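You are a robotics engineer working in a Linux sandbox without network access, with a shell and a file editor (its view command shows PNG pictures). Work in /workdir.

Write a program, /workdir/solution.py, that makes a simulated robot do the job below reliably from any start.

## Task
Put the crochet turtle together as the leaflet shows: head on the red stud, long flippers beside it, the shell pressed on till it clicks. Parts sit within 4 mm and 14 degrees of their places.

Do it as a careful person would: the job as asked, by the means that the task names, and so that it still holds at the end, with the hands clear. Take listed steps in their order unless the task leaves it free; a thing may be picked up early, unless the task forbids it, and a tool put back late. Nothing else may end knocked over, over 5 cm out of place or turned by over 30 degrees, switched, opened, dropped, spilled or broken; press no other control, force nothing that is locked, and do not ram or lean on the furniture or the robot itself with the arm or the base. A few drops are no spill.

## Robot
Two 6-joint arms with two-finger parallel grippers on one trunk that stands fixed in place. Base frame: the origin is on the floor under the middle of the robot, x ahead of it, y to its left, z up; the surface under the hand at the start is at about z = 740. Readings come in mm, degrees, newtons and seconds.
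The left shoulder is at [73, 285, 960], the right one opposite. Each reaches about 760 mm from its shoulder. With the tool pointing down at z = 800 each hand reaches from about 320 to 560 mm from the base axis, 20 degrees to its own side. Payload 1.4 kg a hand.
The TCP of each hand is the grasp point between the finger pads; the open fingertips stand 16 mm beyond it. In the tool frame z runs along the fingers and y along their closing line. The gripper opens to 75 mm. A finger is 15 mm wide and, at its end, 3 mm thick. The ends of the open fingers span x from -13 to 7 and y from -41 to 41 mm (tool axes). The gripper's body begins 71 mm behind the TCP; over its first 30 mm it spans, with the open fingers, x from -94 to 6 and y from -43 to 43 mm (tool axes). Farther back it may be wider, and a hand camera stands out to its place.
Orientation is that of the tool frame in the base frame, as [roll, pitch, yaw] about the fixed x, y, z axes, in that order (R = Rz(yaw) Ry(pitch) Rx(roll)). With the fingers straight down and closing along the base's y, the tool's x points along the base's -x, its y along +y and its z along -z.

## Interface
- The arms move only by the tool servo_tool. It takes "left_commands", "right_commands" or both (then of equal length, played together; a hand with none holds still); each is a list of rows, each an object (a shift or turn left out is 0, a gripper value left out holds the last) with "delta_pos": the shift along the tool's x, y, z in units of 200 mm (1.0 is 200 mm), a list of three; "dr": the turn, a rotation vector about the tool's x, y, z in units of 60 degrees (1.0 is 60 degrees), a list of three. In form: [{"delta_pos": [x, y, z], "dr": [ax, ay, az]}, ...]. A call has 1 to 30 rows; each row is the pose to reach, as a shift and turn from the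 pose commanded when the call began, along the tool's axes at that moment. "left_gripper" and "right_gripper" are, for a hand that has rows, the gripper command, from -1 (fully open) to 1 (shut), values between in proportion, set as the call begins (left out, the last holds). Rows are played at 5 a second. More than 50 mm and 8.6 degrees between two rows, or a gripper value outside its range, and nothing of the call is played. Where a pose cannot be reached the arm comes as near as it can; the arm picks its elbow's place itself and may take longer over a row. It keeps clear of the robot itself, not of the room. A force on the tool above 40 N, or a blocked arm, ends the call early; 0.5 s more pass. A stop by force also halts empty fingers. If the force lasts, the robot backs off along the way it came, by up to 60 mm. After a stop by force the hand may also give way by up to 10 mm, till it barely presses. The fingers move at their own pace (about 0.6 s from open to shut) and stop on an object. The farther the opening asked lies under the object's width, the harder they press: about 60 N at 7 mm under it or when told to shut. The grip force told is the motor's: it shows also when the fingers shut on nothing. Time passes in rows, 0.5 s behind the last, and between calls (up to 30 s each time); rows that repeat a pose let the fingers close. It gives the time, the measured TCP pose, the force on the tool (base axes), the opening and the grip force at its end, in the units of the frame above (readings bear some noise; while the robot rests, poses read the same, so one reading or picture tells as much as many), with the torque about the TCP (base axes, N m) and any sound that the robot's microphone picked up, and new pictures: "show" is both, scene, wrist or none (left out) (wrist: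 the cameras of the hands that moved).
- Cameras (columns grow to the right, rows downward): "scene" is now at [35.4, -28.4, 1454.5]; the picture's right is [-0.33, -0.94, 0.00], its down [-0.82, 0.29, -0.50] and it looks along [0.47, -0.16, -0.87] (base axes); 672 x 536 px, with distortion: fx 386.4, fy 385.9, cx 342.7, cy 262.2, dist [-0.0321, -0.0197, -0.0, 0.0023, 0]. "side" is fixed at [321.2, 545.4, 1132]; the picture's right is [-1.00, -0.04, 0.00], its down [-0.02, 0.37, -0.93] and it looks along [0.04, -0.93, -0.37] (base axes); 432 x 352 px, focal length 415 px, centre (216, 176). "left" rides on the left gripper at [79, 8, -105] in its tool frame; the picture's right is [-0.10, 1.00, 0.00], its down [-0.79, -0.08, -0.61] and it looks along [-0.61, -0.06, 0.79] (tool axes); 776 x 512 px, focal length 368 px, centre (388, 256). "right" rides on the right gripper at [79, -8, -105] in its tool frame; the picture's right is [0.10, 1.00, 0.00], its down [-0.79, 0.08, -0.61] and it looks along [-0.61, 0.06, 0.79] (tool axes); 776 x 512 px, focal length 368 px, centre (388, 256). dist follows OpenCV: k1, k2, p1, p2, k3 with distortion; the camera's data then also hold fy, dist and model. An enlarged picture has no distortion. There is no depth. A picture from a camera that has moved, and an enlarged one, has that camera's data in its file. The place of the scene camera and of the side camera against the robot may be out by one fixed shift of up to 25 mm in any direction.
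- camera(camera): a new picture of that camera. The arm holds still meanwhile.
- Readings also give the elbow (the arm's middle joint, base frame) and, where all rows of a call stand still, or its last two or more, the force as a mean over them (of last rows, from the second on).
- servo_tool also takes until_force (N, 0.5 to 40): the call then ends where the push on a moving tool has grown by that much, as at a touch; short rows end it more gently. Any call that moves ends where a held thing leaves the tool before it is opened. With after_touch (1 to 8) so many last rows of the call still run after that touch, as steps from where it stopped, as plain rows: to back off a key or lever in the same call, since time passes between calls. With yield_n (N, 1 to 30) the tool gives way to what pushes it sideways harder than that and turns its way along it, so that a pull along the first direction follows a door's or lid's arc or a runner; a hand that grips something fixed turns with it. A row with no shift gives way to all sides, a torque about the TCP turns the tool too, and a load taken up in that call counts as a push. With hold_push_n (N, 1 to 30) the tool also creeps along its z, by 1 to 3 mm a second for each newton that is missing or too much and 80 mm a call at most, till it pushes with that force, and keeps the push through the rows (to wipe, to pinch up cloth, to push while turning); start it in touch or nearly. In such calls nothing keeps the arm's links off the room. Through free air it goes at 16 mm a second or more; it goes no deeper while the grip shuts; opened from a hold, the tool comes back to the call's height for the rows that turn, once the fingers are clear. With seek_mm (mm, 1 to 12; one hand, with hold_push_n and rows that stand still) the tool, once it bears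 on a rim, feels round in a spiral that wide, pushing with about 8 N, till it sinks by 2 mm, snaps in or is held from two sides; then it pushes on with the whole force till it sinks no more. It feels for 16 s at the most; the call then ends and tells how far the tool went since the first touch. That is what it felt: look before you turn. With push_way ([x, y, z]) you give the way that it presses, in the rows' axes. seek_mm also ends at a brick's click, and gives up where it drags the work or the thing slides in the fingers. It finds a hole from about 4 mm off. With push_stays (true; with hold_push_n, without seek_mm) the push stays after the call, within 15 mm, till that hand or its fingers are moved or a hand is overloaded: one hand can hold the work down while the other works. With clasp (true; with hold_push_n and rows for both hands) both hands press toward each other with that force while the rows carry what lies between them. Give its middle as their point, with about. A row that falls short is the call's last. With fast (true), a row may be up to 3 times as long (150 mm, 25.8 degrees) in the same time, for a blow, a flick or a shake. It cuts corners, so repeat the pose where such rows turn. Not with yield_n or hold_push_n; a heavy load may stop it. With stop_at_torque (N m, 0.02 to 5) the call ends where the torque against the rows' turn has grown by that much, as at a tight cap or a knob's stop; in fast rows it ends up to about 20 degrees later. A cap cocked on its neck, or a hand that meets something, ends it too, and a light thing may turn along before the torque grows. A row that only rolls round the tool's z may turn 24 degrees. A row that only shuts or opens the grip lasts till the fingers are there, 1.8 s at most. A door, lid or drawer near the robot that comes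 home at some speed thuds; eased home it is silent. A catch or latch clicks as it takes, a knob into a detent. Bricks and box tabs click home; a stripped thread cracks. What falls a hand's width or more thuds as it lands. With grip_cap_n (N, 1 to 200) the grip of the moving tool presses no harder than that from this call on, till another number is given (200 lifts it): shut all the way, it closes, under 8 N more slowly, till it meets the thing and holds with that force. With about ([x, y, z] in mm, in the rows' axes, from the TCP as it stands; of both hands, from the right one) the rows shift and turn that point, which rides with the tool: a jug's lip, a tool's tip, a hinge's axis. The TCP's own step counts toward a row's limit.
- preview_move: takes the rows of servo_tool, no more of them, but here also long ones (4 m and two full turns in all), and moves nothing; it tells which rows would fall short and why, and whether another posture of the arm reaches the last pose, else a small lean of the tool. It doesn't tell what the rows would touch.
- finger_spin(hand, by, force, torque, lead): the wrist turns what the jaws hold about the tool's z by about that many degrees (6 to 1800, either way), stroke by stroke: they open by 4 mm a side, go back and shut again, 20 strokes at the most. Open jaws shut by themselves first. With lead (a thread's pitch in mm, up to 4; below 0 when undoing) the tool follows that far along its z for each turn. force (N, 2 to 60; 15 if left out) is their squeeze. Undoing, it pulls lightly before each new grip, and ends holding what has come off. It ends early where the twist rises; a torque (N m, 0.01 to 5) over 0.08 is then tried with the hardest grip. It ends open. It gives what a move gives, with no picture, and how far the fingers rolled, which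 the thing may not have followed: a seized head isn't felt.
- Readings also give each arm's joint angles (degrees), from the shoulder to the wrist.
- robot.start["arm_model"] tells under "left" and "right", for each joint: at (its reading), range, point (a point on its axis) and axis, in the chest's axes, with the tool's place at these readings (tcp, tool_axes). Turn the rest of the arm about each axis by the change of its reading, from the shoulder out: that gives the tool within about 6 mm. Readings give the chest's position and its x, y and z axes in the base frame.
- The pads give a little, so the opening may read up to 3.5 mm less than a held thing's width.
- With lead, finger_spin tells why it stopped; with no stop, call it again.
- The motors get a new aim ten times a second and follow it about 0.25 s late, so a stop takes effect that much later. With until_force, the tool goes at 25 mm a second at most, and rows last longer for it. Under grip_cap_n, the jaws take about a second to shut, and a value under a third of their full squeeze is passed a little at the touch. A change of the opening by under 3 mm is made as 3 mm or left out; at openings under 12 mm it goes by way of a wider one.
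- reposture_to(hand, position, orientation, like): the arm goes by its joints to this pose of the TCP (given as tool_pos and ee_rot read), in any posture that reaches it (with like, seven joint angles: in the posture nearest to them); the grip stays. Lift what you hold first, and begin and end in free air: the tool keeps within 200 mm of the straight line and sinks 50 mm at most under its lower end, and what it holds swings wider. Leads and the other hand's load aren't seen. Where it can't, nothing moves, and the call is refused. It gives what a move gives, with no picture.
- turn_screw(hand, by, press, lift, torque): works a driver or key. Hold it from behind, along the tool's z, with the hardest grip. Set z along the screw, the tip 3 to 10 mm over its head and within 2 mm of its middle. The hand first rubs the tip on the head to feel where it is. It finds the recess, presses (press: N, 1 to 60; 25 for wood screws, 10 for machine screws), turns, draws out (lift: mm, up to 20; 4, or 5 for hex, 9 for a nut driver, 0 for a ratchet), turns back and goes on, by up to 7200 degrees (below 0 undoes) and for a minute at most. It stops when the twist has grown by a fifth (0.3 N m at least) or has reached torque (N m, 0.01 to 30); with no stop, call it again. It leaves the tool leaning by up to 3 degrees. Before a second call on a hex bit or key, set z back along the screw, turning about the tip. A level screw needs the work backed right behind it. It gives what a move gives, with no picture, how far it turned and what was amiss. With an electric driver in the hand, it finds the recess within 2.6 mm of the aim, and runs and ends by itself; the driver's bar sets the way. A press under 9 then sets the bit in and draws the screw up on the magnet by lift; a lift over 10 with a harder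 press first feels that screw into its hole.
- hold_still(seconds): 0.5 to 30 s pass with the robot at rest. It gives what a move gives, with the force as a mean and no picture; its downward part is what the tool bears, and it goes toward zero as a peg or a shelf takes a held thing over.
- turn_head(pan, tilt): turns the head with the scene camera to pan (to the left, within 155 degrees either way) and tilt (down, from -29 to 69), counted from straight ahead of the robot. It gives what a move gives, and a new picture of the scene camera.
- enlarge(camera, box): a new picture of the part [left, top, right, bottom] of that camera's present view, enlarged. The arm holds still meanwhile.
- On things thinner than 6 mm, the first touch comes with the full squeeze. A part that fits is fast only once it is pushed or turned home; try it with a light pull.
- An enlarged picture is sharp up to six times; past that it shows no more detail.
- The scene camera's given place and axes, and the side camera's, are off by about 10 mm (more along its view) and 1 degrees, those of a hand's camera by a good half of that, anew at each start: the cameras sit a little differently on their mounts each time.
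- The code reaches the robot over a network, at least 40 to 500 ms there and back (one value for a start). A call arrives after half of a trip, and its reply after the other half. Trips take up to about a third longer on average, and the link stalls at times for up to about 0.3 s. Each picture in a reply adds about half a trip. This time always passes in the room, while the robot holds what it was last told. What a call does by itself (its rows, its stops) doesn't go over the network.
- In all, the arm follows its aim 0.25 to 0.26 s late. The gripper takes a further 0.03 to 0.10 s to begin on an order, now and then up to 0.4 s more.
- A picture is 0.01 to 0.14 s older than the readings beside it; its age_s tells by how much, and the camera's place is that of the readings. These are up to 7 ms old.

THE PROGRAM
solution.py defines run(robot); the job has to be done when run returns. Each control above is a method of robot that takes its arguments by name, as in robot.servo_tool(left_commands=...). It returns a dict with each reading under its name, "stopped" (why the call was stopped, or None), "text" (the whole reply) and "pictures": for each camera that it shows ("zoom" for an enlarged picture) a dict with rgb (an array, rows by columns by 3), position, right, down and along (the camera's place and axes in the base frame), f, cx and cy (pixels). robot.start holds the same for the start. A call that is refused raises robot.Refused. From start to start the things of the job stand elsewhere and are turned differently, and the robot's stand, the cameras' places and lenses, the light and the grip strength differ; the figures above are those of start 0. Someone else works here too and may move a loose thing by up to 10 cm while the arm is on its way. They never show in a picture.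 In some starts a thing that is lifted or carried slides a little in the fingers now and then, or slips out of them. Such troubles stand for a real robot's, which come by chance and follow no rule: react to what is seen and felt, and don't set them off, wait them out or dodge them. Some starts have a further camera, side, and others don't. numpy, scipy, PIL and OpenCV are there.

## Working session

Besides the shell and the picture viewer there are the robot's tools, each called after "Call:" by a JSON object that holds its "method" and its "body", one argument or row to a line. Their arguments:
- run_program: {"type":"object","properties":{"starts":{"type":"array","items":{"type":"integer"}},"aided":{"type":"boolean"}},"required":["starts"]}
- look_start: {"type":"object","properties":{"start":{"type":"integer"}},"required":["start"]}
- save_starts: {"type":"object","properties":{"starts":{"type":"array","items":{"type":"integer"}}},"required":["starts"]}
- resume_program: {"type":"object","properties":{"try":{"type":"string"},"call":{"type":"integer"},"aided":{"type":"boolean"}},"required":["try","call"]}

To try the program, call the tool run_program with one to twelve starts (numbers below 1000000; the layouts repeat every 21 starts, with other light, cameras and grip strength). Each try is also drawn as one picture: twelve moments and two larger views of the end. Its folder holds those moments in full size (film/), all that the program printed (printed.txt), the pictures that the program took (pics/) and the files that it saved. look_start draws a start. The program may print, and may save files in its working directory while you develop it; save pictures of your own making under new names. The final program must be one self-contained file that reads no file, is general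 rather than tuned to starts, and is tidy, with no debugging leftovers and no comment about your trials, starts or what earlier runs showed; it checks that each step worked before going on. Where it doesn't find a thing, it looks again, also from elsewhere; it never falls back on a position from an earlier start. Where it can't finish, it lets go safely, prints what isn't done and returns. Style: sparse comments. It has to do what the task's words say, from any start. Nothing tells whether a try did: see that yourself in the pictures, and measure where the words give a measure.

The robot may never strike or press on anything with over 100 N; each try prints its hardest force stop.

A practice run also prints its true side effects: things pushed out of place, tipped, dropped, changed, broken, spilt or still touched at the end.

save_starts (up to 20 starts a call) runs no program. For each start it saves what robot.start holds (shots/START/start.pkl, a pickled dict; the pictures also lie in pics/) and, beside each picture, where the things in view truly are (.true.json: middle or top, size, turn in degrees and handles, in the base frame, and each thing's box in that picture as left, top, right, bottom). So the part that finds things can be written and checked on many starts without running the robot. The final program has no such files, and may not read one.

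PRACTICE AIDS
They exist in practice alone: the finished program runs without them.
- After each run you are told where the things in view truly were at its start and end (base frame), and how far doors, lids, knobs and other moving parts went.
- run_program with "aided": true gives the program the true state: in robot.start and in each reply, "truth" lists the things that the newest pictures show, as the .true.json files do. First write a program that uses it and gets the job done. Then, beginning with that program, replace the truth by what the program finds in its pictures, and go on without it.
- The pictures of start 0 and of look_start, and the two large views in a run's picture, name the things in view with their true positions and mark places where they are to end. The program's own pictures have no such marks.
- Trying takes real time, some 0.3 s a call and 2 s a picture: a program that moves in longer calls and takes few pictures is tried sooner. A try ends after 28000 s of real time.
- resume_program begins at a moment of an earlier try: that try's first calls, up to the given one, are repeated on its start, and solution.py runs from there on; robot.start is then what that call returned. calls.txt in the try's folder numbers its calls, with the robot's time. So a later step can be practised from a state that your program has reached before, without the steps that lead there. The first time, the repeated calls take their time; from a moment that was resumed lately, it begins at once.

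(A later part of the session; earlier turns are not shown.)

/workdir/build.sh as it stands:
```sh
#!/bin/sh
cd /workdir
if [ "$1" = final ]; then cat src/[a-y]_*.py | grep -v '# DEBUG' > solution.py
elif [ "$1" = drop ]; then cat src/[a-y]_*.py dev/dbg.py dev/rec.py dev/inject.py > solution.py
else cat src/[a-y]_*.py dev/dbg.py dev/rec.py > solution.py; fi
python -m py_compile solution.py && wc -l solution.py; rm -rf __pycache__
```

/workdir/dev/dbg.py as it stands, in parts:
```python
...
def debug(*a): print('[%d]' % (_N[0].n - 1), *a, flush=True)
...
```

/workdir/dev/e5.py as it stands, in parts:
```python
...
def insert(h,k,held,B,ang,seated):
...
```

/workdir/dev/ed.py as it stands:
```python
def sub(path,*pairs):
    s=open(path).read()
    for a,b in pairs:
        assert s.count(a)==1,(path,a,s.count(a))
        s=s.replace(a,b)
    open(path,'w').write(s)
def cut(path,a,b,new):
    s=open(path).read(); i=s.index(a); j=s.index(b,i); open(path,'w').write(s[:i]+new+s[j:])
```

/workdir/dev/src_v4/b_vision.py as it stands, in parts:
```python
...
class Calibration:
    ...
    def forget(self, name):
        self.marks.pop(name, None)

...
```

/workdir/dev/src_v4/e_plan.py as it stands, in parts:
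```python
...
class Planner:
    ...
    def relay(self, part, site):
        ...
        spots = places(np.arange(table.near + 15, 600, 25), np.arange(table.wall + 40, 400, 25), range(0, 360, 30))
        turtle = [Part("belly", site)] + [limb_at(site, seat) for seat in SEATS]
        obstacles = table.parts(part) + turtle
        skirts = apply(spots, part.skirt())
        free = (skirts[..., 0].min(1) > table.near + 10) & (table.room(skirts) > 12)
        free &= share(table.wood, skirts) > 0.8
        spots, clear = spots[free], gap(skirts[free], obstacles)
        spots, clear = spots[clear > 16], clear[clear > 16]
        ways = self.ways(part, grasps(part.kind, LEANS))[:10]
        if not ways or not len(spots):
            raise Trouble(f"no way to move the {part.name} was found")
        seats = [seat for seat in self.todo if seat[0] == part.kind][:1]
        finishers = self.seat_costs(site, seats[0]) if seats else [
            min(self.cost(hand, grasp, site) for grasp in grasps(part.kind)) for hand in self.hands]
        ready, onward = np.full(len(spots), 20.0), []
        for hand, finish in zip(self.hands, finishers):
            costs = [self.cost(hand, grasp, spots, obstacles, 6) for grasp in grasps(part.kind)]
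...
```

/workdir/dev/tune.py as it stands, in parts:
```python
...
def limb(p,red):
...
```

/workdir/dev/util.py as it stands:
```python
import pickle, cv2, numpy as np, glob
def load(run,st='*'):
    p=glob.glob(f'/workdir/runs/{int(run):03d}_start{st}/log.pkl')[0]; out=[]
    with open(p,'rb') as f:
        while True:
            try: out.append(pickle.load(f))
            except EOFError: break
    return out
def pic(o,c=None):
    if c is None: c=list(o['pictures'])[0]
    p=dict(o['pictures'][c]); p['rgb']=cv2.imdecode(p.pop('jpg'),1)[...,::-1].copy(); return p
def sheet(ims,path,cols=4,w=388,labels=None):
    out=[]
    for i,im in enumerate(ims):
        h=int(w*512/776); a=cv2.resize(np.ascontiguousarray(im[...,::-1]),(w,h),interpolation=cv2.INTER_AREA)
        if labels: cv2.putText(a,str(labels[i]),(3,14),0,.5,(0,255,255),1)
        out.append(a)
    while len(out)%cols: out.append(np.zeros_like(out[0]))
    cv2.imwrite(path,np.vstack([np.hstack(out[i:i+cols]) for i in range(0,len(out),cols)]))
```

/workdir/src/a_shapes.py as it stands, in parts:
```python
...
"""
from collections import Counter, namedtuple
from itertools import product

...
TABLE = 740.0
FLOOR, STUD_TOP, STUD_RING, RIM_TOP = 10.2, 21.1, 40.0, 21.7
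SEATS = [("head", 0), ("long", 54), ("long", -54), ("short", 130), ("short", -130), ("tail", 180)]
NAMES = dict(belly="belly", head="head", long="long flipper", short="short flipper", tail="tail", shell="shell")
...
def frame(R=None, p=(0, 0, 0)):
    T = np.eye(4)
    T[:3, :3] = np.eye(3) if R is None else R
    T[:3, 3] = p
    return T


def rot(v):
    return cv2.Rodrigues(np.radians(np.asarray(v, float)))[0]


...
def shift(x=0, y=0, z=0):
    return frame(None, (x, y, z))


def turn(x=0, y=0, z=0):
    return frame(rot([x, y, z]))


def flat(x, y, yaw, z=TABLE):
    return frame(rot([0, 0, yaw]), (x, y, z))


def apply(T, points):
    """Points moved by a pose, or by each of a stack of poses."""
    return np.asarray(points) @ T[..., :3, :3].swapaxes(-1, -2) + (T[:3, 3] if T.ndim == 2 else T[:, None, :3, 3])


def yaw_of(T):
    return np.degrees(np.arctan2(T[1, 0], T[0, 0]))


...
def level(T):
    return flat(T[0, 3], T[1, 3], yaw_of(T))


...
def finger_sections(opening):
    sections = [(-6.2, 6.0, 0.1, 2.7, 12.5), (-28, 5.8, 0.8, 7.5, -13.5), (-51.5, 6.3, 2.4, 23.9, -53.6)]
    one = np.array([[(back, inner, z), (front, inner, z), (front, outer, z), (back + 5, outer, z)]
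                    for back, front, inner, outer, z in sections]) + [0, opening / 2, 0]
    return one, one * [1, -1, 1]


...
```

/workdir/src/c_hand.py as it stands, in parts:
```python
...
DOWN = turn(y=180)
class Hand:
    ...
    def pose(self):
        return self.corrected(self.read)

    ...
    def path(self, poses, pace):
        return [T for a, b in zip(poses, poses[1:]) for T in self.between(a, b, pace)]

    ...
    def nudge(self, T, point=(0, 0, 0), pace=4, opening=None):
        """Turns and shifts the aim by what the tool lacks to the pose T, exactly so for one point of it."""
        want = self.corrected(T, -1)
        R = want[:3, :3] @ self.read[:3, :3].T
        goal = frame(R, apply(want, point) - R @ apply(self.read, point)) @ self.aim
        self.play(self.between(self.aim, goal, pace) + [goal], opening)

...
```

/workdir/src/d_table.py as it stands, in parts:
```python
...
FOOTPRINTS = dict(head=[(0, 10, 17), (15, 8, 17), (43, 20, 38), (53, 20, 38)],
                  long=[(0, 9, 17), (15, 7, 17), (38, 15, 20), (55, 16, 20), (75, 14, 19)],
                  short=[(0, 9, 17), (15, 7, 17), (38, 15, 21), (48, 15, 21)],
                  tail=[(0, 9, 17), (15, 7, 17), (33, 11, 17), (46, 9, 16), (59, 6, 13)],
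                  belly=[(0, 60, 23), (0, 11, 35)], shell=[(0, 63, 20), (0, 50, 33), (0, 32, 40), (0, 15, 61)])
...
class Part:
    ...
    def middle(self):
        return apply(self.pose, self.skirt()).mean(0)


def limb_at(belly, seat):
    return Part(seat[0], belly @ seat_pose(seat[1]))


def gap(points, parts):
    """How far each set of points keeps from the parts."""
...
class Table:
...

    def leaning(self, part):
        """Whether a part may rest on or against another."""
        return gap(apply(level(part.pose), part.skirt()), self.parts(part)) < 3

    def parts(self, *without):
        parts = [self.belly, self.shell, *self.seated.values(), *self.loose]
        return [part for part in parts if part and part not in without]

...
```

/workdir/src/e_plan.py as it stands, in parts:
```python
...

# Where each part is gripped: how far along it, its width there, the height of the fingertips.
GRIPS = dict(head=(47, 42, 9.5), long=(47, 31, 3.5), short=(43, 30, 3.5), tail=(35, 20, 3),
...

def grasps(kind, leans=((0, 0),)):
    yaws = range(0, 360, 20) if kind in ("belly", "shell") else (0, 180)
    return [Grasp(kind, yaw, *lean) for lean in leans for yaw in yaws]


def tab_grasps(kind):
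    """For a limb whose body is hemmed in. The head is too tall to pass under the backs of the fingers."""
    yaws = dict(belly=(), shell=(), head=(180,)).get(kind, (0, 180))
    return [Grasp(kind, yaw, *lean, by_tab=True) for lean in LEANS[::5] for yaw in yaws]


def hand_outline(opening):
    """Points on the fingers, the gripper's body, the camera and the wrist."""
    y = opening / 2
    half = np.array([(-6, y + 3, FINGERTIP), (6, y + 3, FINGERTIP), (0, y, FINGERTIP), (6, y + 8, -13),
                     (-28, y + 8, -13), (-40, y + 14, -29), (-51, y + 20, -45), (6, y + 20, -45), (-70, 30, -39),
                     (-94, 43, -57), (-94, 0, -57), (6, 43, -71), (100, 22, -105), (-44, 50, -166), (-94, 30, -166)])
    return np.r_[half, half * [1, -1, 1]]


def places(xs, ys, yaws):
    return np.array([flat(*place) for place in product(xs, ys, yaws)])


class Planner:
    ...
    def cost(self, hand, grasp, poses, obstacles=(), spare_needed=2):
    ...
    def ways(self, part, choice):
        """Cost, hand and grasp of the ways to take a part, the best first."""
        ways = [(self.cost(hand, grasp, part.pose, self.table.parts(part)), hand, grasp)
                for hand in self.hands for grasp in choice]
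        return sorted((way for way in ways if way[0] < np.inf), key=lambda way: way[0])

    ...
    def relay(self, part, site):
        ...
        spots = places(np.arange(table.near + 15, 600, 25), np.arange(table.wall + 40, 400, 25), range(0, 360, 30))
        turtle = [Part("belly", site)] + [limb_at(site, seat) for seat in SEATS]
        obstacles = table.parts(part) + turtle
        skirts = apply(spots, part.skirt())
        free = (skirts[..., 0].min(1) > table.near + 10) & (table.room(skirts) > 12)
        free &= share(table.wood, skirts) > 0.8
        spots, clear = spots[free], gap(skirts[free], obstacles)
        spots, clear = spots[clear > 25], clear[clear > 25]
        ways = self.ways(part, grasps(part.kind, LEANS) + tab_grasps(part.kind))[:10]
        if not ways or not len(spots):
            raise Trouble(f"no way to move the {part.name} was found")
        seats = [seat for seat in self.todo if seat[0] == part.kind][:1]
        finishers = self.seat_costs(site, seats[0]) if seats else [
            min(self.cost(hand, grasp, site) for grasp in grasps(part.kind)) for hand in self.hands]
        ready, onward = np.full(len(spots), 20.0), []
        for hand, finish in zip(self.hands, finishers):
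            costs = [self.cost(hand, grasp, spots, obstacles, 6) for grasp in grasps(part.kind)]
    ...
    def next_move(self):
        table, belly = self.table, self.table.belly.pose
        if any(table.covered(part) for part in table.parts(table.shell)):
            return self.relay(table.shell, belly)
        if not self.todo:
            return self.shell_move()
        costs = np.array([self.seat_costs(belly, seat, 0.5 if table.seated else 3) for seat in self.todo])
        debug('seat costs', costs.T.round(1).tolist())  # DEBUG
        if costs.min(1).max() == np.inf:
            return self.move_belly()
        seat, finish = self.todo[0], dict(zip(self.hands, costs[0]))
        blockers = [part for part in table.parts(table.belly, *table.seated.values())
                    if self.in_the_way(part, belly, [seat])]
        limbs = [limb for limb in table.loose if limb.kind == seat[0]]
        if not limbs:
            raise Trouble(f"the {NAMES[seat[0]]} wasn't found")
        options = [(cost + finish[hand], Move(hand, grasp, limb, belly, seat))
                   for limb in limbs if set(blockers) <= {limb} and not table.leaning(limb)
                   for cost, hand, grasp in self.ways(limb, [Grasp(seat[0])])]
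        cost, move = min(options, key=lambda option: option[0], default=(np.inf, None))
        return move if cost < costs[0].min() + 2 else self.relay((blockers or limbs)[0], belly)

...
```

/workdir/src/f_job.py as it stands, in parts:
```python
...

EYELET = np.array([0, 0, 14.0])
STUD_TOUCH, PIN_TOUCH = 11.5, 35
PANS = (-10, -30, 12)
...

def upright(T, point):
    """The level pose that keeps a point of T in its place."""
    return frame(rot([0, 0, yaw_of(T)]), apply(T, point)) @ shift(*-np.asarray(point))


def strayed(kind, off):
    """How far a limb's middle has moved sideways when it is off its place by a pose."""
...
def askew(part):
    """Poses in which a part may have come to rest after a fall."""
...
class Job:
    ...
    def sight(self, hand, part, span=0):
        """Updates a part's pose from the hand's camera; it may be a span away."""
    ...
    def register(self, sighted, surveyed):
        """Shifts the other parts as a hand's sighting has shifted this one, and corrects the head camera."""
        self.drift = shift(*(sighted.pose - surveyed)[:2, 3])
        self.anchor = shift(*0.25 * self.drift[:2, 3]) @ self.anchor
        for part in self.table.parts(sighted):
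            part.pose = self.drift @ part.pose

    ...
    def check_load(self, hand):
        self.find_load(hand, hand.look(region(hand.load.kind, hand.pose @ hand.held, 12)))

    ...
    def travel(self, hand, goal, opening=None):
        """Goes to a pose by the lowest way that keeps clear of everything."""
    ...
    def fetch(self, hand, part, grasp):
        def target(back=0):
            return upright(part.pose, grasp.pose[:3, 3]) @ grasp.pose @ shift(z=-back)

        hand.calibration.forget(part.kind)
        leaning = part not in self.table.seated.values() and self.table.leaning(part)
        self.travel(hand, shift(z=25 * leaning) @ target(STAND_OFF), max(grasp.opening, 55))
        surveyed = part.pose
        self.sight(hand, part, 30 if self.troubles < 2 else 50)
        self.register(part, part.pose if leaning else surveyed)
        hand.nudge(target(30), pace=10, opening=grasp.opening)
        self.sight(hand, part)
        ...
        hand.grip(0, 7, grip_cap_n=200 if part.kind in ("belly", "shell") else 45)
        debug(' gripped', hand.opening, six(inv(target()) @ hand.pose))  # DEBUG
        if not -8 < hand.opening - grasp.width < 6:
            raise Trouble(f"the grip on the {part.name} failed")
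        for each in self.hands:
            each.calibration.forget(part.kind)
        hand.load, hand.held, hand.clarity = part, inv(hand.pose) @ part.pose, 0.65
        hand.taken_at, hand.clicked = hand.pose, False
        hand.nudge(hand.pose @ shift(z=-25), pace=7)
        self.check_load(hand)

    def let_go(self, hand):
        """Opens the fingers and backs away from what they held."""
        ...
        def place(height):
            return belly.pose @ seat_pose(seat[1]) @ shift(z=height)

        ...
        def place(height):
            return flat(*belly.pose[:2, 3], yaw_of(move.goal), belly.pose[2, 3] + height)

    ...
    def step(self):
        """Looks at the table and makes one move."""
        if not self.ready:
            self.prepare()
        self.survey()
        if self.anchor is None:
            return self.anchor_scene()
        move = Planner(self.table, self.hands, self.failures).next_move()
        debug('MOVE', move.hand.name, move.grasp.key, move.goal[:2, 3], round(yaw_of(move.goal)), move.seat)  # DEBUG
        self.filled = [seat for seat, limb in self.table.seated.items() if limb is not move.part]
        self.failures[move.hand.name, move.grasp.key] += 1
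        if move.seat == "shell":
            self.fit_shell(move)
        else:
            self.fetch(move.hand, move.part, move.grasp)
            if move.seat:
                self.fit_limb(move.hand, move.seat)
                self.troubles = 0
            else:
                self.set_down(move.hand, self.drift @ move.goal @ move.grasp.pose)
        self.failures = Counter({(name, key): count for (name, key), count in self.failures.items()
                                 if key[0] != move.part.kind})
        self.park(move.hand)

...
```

View /workdir/v/s1.png

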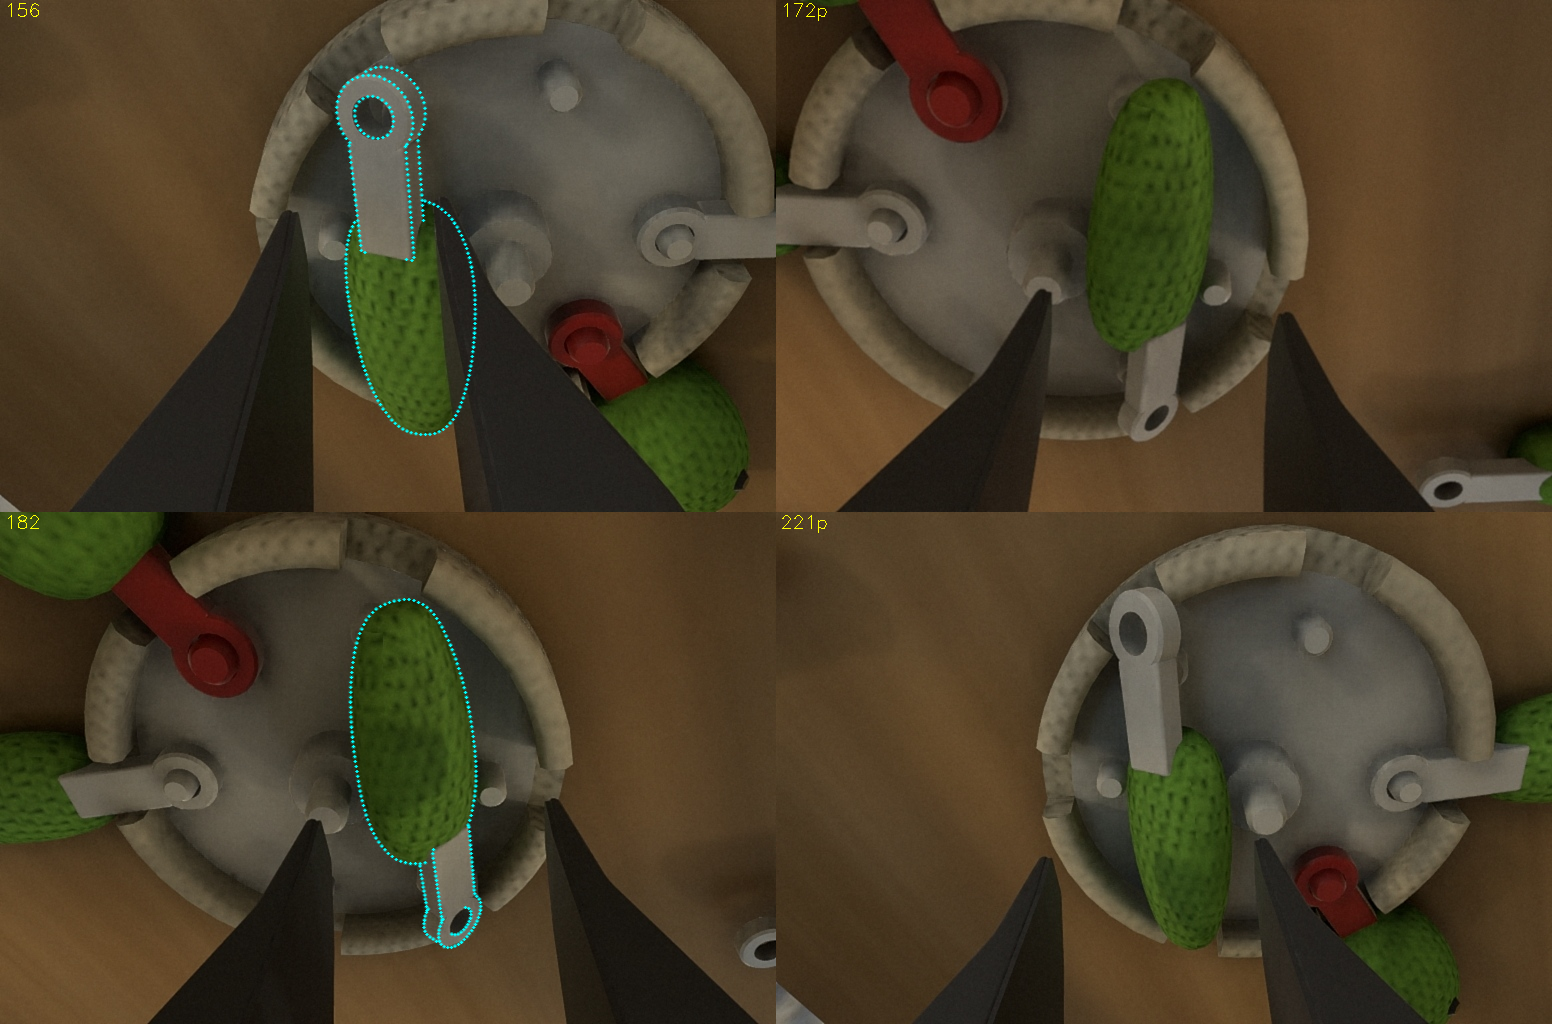

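View /workdir/v/s2.png

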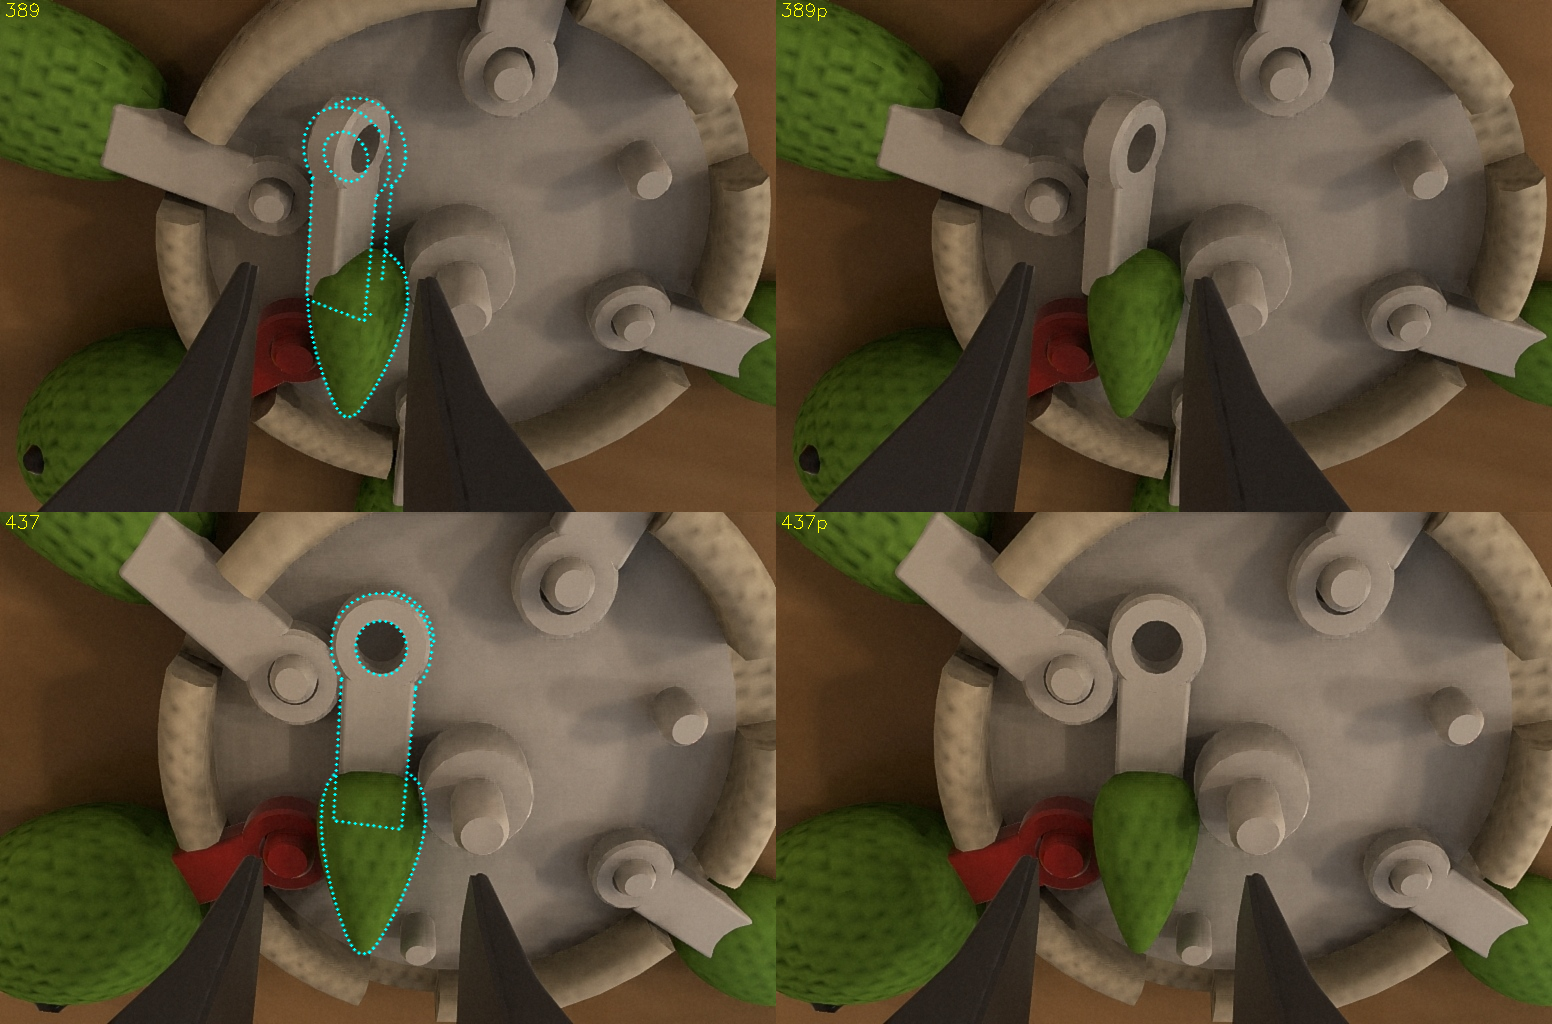

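```bash
cd /workdir && cp -r src dev/src_v5 && cat dev/ed.py && cat dev/lib.py dev/dbg.py dev/rec.py dev/t_drop.py
```

```text
def sub(path,*pairs):
    s=open(path).read()
    for a,b in pairs:
        assert s.count(a)==1,(path,a,s.count(a))
        s=s.replace(a,b)
    open(path,'w').write(s)
def cut(path,a,b,new):
    s=open(path).read(); i=s.index(a); j=s.index(b,i); open(path,'w').write(s[:i]+new+s[j:])
import sys; sys.path.insert(0,'/workdir/dev')
from util import *
import glob as _g
for _f in sorted(_g.glob('/workdir/src/[a-y]_*.py')): exec(compile(open(_f).read(),_f,'exec'))
np.set_printoptions(suppress=True,linewidth=200,precision=1)
def six(T): return np.r_[T[:3,3],rotvec(T)]
def tpose(t):
    k={'turtle belly':'belly','turtle head':'head','turtle tail':'tail','long flipper':'long','short flipper':'short','turtle shell':'shell'}.get(t['name'])
    if not k: return None
    d=dict(head=31.7,long=40.3,short=27.3,tail=28.4).get(k,0)
    return k,flat(*t['centre'][:2],t['yaw'])@shift(-d)
def draw(v,rgb,things,k=2):
    im=cv2.resize(np.ascontiguousarray(rgb[...,::-1]),None,fx=k,fy=k,interpolation=cv2.INTER_CUBIC)
    for i,(m,T) in enumerate(things):
        p,n,c=v.outline(m,T,[t for j,t in enumerate(things) if j!=i])
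        for q in v.project(T,p)[0]: cv2.circle(im,tuple(int(x) for x in (q+.5)*k*4),4,[(255,255,0),(255,0,255),(0,255,255)][i%3],-1,cv2.LINE_AA,2)
    return im
def debug(*a): pass

np.set_printoptions(suppress=True, linewidth=200, precision=1)
_N = [None]
def six(T): return np.r_[T[:3, 3], rotvec(T)]
def debug(*a): print('[%d]' % (_N[0].n - 1), *a, flush=True)
import pickle as _pk
_fit, _ff = View.fit, open('fits.pkl', 'wb')
def _name(m): return next((k for k, v in MODELS.items() if v is m), 'fingers' if len(m.corners) == 4 else 'marks')
def _logfit(self, model, T, *a, **k):
    r = _fit(self, model, T, *a, **k)
    _pk.dump((_N[0].n - 1, self.pose, _name(model), T, r[0], r[1]), _ff); _ff.flush()
    return r
View.fit = _logfit

import pickle as _pk
class Recorder:
    def __init__(s, robot):
        s._r = robot; s.start = robot.start; s.Refused = robot.Refused; s.n = 0
        s.f = open('log.pkl', 'wb'); s.put('start', {}, robot.start)
    def put(s, name, kw, o):
        d = dict(o); d['pictures'] = {}
        for c, p in (o.get('pictures') or {}).items():
            q = dict(p); q['jpg'] = cv2.imencode('.jpg', q.pop('rgb')[..., ::-1], [1, 97])[1]; d['pictures'][c] = q
        _pk.dump((s.n, name, kw, d), s.f); s.f.flush(); s.n += 1
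    def __getattr__(s, name):
        def call(**kw):
            o = getattr(s._r, name)(**kw); s.put(name, kw, o); return o
        return call
_run = run
def run(robot):
    _N[0] = Recorder(robot); _run(_N[0])
exec(open('/workdir/dev/lib.py').read())
import types
for st,ns,filled in((31,[(163,164),(166,167),(168,169)],[SEATS[0]]),(34,[(159,160),(162,163)],SEATS[:2])):
    L=load(18,st); S=dict(L[0][3]); S['pictures']={c:pic(S,c) for c in S['pictures']}
    rb=types.SimpleNamespace(start=S); H=[Hand(rb,n) for n in('left','right')]
    import re
    anchor=np.array(re.search(r'anchor \[([^\]]*)\]',open(f'runs/018_start{st}/printed.txt').read())[1].split(),float)
    last=None
    for n in ns:
        ps=[pic(L[k][3]) for k in n]; t=Table([View(p,shift(*anchor)@told_pose(p)) for p in ps],filled,last); last=level(t.belly.pose)
        print(st,n,[(p.kind,p.pose[:3,3].round().tolist(),round(yaw_of(p.pose)),bool(t.leaning(p))) for p in t.loose if p.kind=='long'])
        try: m=Planner(t,H,Counter()).next_move(); print('  ',m.hand.name,m.grasp.key,m.part.pose[:2,3],m.goal[:2,3])
        except Trouble as e: print('  ',e)
```

```bash
cd /workdir && cat > /tmp/e.py <<'EOF'
import sys; sys.path.insert(0,'dev')
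from ed import *
cut('src/e_plan.py','# Where each part is gripped','def hand_outline','''# Where each part is gripped: how far along it, its width there, the height of its middle.
GRIPS = dict(head=(47, 42, 14), long=(47, 31, 8), short=(43, 30, 8), tail=(35, 20, 7.5),
             belly=(0, 21, 17.5), shell=(0, 28, 46.5))
FINGERTIP, STAND_OFF = 12.5, 55
LEANS = list(product((0, -15, 15, -30, 30), (0, -12, 12, -23, 23)))
Move = namedtuple("Move", "hand grasp part goal seat", defaults=[None])


class Grasp:
    def __init__(self, kind, yaw=0, pitch=0, roll=0, grip=None, sink=4.5):
        x, self.width, z = grip or GRIPS[kind]
        self.middle = np.array([x, 0, z])
        z += 6 * np.sin(np.radians(abs(pitch))) + self.width / 2 * np.sin(np.radians(abs(roll))) - sink
        self.pose = shift(x, 0, z) @ turn(z=yaw) @ turn(x=roll) @ turn(y=pitch) @ DOWN @ shift(z=-FINGERTIP)
        self.opening = self.width + (8 if grip else 15)
        self.cost = abs(pitch) / 25 + abs(roll) / 7 + (4.5 - sink) / 5 + abs(x - GRIPS[kind][0]) / 60
        self.key = kind, yaw, pitch, roll, x

    def on(self, part):
        """The tool's pose, which doesn't tilt with a part that lies askew."""
        return flat(0, 0, yaw_of(part.pose), 0) @ shift(*-self.middle) @ self.pose + \\
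            frame(np.zeros((3, 3)), apply(part.pose, self.middle)) - np.diag([0, 0, 0, 1])


def grasps(kind, leans=((0, 0),)):
    yaws = range(0, 360, 20) if kind in ("belly", "shell") else (0, 180)
    return [Grasp(kind, yaw, *lean) for lean in leans for yaw in yaws]


''')
cut('src/e_plan.py','        return flat(0, 0, yaw_of(part.pose), 0) @','\n\ndef grasps','''        x, y, z = apply(part.pose, self.middle)
        return flat(x, y, yaw_of(part.pose), z) @ shift(*-self.middle) @ self.pose
''')
sub('src/e_plan.py',
('''def places(xs''','''def roomiest(limb, grasp, others, failures):
    """Moves a grasp along a crowded limb to where the fingers have room to come down and close."""
    def worth(option):
        tool, outline = option.on(limb), hand_outline(option.opening)
        across = np.linspace(option.width / 2, option.opening / 2 + 3, 4)
        swept = np.array(list(product((-6, -2, 2, 6), np.r_[across, -across], (FINGERTIP, FINGERTIP - 8))))
        tips = apply(tool, np.r_[swept, outline])
        room = [part.distance(tips) for part in others] + [tips[:, 2].min() - TABLE]
        room.append(limb.distance(apply(tool, swept[abs(swept[:, 1]) >= option.opening / 2] - [8, 0, 9])) + 2)
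        debug('    option', option.key, round(option.cost, 1), np.array(room))  # DEBUG
        return min(*room, 2.5) - option.cost - 1.5 * failures[option.key]

    grips = [(x, 2 * r, EYELET[2] if x < 20 else grasp.middle[2]) for x, r, _ in FOOTPRINTS[limb.kind]]
    return max((Grasp(*grasp.key[:4], grip, sink) for grip in grips for sink in (4.5, 1.5, -1.5)), key=worth)


def places(xs'''),
('''        ways = [(self.cost(hand, grasp, part.pose, self.table.parts(part)), hand, grasp)
''','''        pose = shift(z=25 * self.table.crowded(part)) @ part.pose
        ways = [(self.cost(hand, grasp, pose, self.table.parts(part)), hand, grasp)
'''),
('grasps(part.kind, LEANS) + tab_grasps(part.kind))','grasps(part.kind, LEANS))'),
('not table.leaning(limb)','not table.crowded(limb)'))
sub('src/d_table.py',
('''        return apply(self.pose, self.skirt()).mean(0)
''','''        return apply(self.pose, self.skirt()).mean(0)

    def distance(self, points):
        """How far the nearest of the points keeps from the part's model."""
        points = apply(inv(self.pose), points)
        return min((points @ planes[:, :3].T + planes[:, 3]).max(1).min() for planes in self.model.planes)
'''),
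('''    def leaning(self, part):
        """Whether a part may rest on or against another."""
        return gap(apply(level(part.pose), part.skirt()), self.parts(part)) < 3
''','''    def neighbours(self, part, within):
        skirt = apply(level(part.pose), part.skirt())
        return [other for other in self.parts(part) if gap(skirt, [other]) < within]

    def crowded(self, part):
        """Whether a loose limb lies on another part, or too near one for the usual grasp."""
        return part in self.loose and bool(self.neighbours(part, 8))
'''))
sub('src/a_shapes.py',('''SEATS = [''','''EYELET = np.array([0, 0, 14.0])
SEATS = ['''))
sub('src/f_job.py',('''EYELET = np.array([0, 0, 14.0])
''',''),
('''def upright(T, point):
    """The level pose that keeps a point of T in its place."""
    return frame(rot([0, 0, yaw_of(T)]), apply(T, point)) @ shift(*-np.asarray(point))


''',''),
('''        def target(back=0):
            return upright(part.pose, grasp.pose[:3, 3]) @ grasp.pose @ shift(z=-back)

        hand.calibration.forget(part.kind)
        leaning = part not in self.table.seated.values() and self.table.leaning(part)
        self.travel(hand, shift(z=25 * leaning) @ target(STAND_OFF), max(grasp.opening, 55))
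        surveyed = part.pose
        self.sight(hand, part, 30 if self.troubles < 2 else 50)
        self.register(part, part.pose if leaning else surveyed)
''','''        """Takes a part up; returns the grasp that was used."""
        def target(back=0):
            return grasp.on(part) @ shift(z=-back)

        hand.calibration.forget(part.kind)
        crowded, surveyed = self.table.crowded(part), part.pose
        self.travel(hand, shift(z=25 * crowded) @ target(STAND_OFF), max(grasp.opening, 55))
        self.sight(hand, part, 30 if self.troubles < 2 else 50)
        self.register(part, part.pose if crowded else surveyed)
        if crowded:
            self.sight_around(hand, part)
            grasp = roomiest(part, grasp, self.table.parts(part), self.failures)
            debug(' roomiest', grasp.key, grasp.cost)  # DEBUG
            self.failures[grasp.key] += 1
'''),
('''        hand.nudge(hand.pose @ shift(z=-25), pace=7)
        self.check_load(hand)
''','''        hand.nudge(hand.pose @ shift(z=-25), pace=7)
        self.check_load(hand)
        return grasp
'''))
EOF
python /tmp/e.py && grep -n "failures" src/*.py
```

```text
src/e_plan.py:43:def roomiest(limb, grasp, others, failures):
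src/e_plan.py:53:        return min(*room, 2.5) - option.cost - 1.5 * failures[option.key]
src/e_plan.py:66:    def __init__(self, table, hands, failures):
src/e_plan.py:67:        self.table, self.hands, self.failures = table, hands, failures
src/e_plan.py:77:        cost += 0.7 * self.failures[hand.name, grasp.key]
src/f_job.py:38:        self.filled, self.redone, self.failures = [], set(), Counter()
src/f_job.py:188:            grasp = roomiest(part, grasp, self.table.parts(part), self.failures)
src/f_job.py:190:            self.failures[grasp.key] += 1
src/f_job.py:442:        move = Planner(self.table, self.hands, self.failures).next_move()
src/f_job.py:445:        self.failures[move.hand.name, move.grasp.key] += 1
src/f_job.py:455:        self.failures = Counter({(name, key): count for (name, key), count in self.failures.items()
```

```bash
cd /workdir && cat > /tmp/e.py <<'EOF'
import sys; sys.path.insert(0,'dev')
from ed import *
cut('src/e_plan.py','def roomiest','def places','''def finger_points(opening):
    corners = np.array([np.linspace(finger[0], finger[1], 7) for finger in finger_sections(opening)])
    return np.r_[corners, (corners + np.roll(corners, 1, axis=2)) / 2].reshape(-1, 3)


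def roomiest(limb, grasp, others, failures):
    """Moves a grasp along a crowded limb to where the fingers have room to come down and close."""
    def worth(option):
        tool = option.on(limb)
        swept = apply(tool, np.r_[finger_points(option.opening), finger_points(option.width)])
        room = [part.distance(swept) for part in others]
        room += [swept[:, 2].min() - TABLE, limb.distance(apply(tool, finger_points(option.width + 5)))]
        debug('    option', option.middle[0], round(option.cost, 1), round(min(room[:-2]), 1), np.array(room[-2:]))  # DEBUG
        return min(*room, 2) - option.cost - 1.5 * failures[option.middle[0]]

    grips = [(x, 2 * r, EYELET[2] if x < 20 else grasp.middle[2]) for x, r, _ in FOOTPRINTS[limb.kind]]
    return max((Grasp(limb.kind, *grasp.angles, grip, sink) for grip in grips for sink in (4.5, 1.5, -1.5)), key=worth)


''')
sub('src/e_plan.py',("self.key = kind, yaw, pitch, roll, x","self.kind, self.angles = kind, (yaw, pitch, roll)"),
("self.failures[hand.name, grasp.key]","self.failures[grasp.kind][hand.name, grasp.angles]"))
sub('src/a_shapes.py',("from collections import Counter, namedtuple\n","from collections import Counter, defaultdict, namedtuple\nfrom contextlib import suppress\n"))
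sub('src/f_job.py',("set(), Counter()","set(), defaultdict(Counter)"),
('''            self.sight_around(hand, part)
            grasp = roomiest(part, grasp, self.table.parts(part), self.failures)
            debug(' roomiest', grasp.key, grasp.cost)  # DEBUG
            self.failures[grasp.key] += 1
''','''            for other in self.table.neighbours(part, 20):
                with suppress(Trouble):
                    self.sight(hand, other, 20)
            grasp = roomiest(part, grasp, self.table.parts(part), self.failures[part.kind])
            debug(' roomiest', grasp.middle, grasp.cost)  # DEBUG
            self.failures[part.kind][grasp.middle[0]] += 1
'''),
("move.grasp.key, move.goal","move.part.kind, move.grasp.angles, move.goal"),
("self.failures[move.hand.name, move.grasp.key] += 1","self.failures[move.part.kind][move.hand.name, move.grasp.angles] += 1"),
("            self.fetch(move.hand, move.part, move.grasp)\n","            grasp = self.fetch(move.hand, move.part, move.grasp)\n"),
("self.drift @ move.goal @ move.grasp.pose","self.drift @ move.goal @ grasp.pose"),
('''        self.failures = Counter({(name, key): count for (name, key), count in self.failures.items()
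                                 if key[0] != move.part.kind})
''','''        del self.failures[move.part.kind]
'''))
EOF
python /tmp/e.py && sed -i 's/Counter()/defaultdict(Counter)/; s/m.grasp.key/m.grasp.angles/; s/t.leaning/t.crowded/' dev/t_drop.py && grep -ln "\.key\|Counter()" dev/*.py; export OMP_NUM_THREADS=1 OPENBLAS_NUM_THREADS=1; python dev/t_drop.py; cat runs/019_start33/calls.txt | sed -n 140,152p; ./build.sh
```

```text
dev/q5.py
dev/t_plan.py
31 (163, 164) [('long', [265.0, 35.0, 740.0], 90, False), ('long', [373.0, -21.0, 758.0], -104, True)]
   right (180, 0, 0) [372.8 -21.1] [382.  81.]
31 (166, 167) [('long', [266.0, 38.0, 740.0], 90, False), ('long', [374.0, -20.0, 740.0], -104, True)]
   right (180, 0, 12) [373.7 -19.6] [234. -19.]
31 (168, 169) [('long', [266.0, 38.0, 740.0], 90, False), ('long', [374.0, -20.0, 740.0], -104, True)]
   right (180, 0, 12) [373.7 -19.7] [234. -19.]
34 (159, 160) [('long', [309.0, -5.0, 740.0], -76, True)]
   left (0, 0, 0) [309.1  -5.3] [284. 181.]
34 (162, 163) [('long', [313.0, -0.0, 740.0], -76, True)]
   left (0, 0, 0) [312.8  -0.2] [288. 185.]
140 177.1 s servo_tool
141 179.7 s servo_tool
142 181.4 s servo_tool
143 181.5 s enlarge
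144 183.1 s servo_tool
145 186.7 s servo_tool
146 187.9 s servo_tool
147 190.1 s servo_tool
148 191.5 s servo_tool
149 196.6 s servo_tool
150 197.6 s servo_tool
151 197.7 s enlarge
152 197.8 s enlarge
1477 solution.py
```

```bash
cd /workdir && sed -i 's/Counter()/defaultdict(Counter)/; s/grasp\.key/grasp.angles/g' dev/t_plan.py && ./build.sh drop
```

```text
1506 solution.py
```

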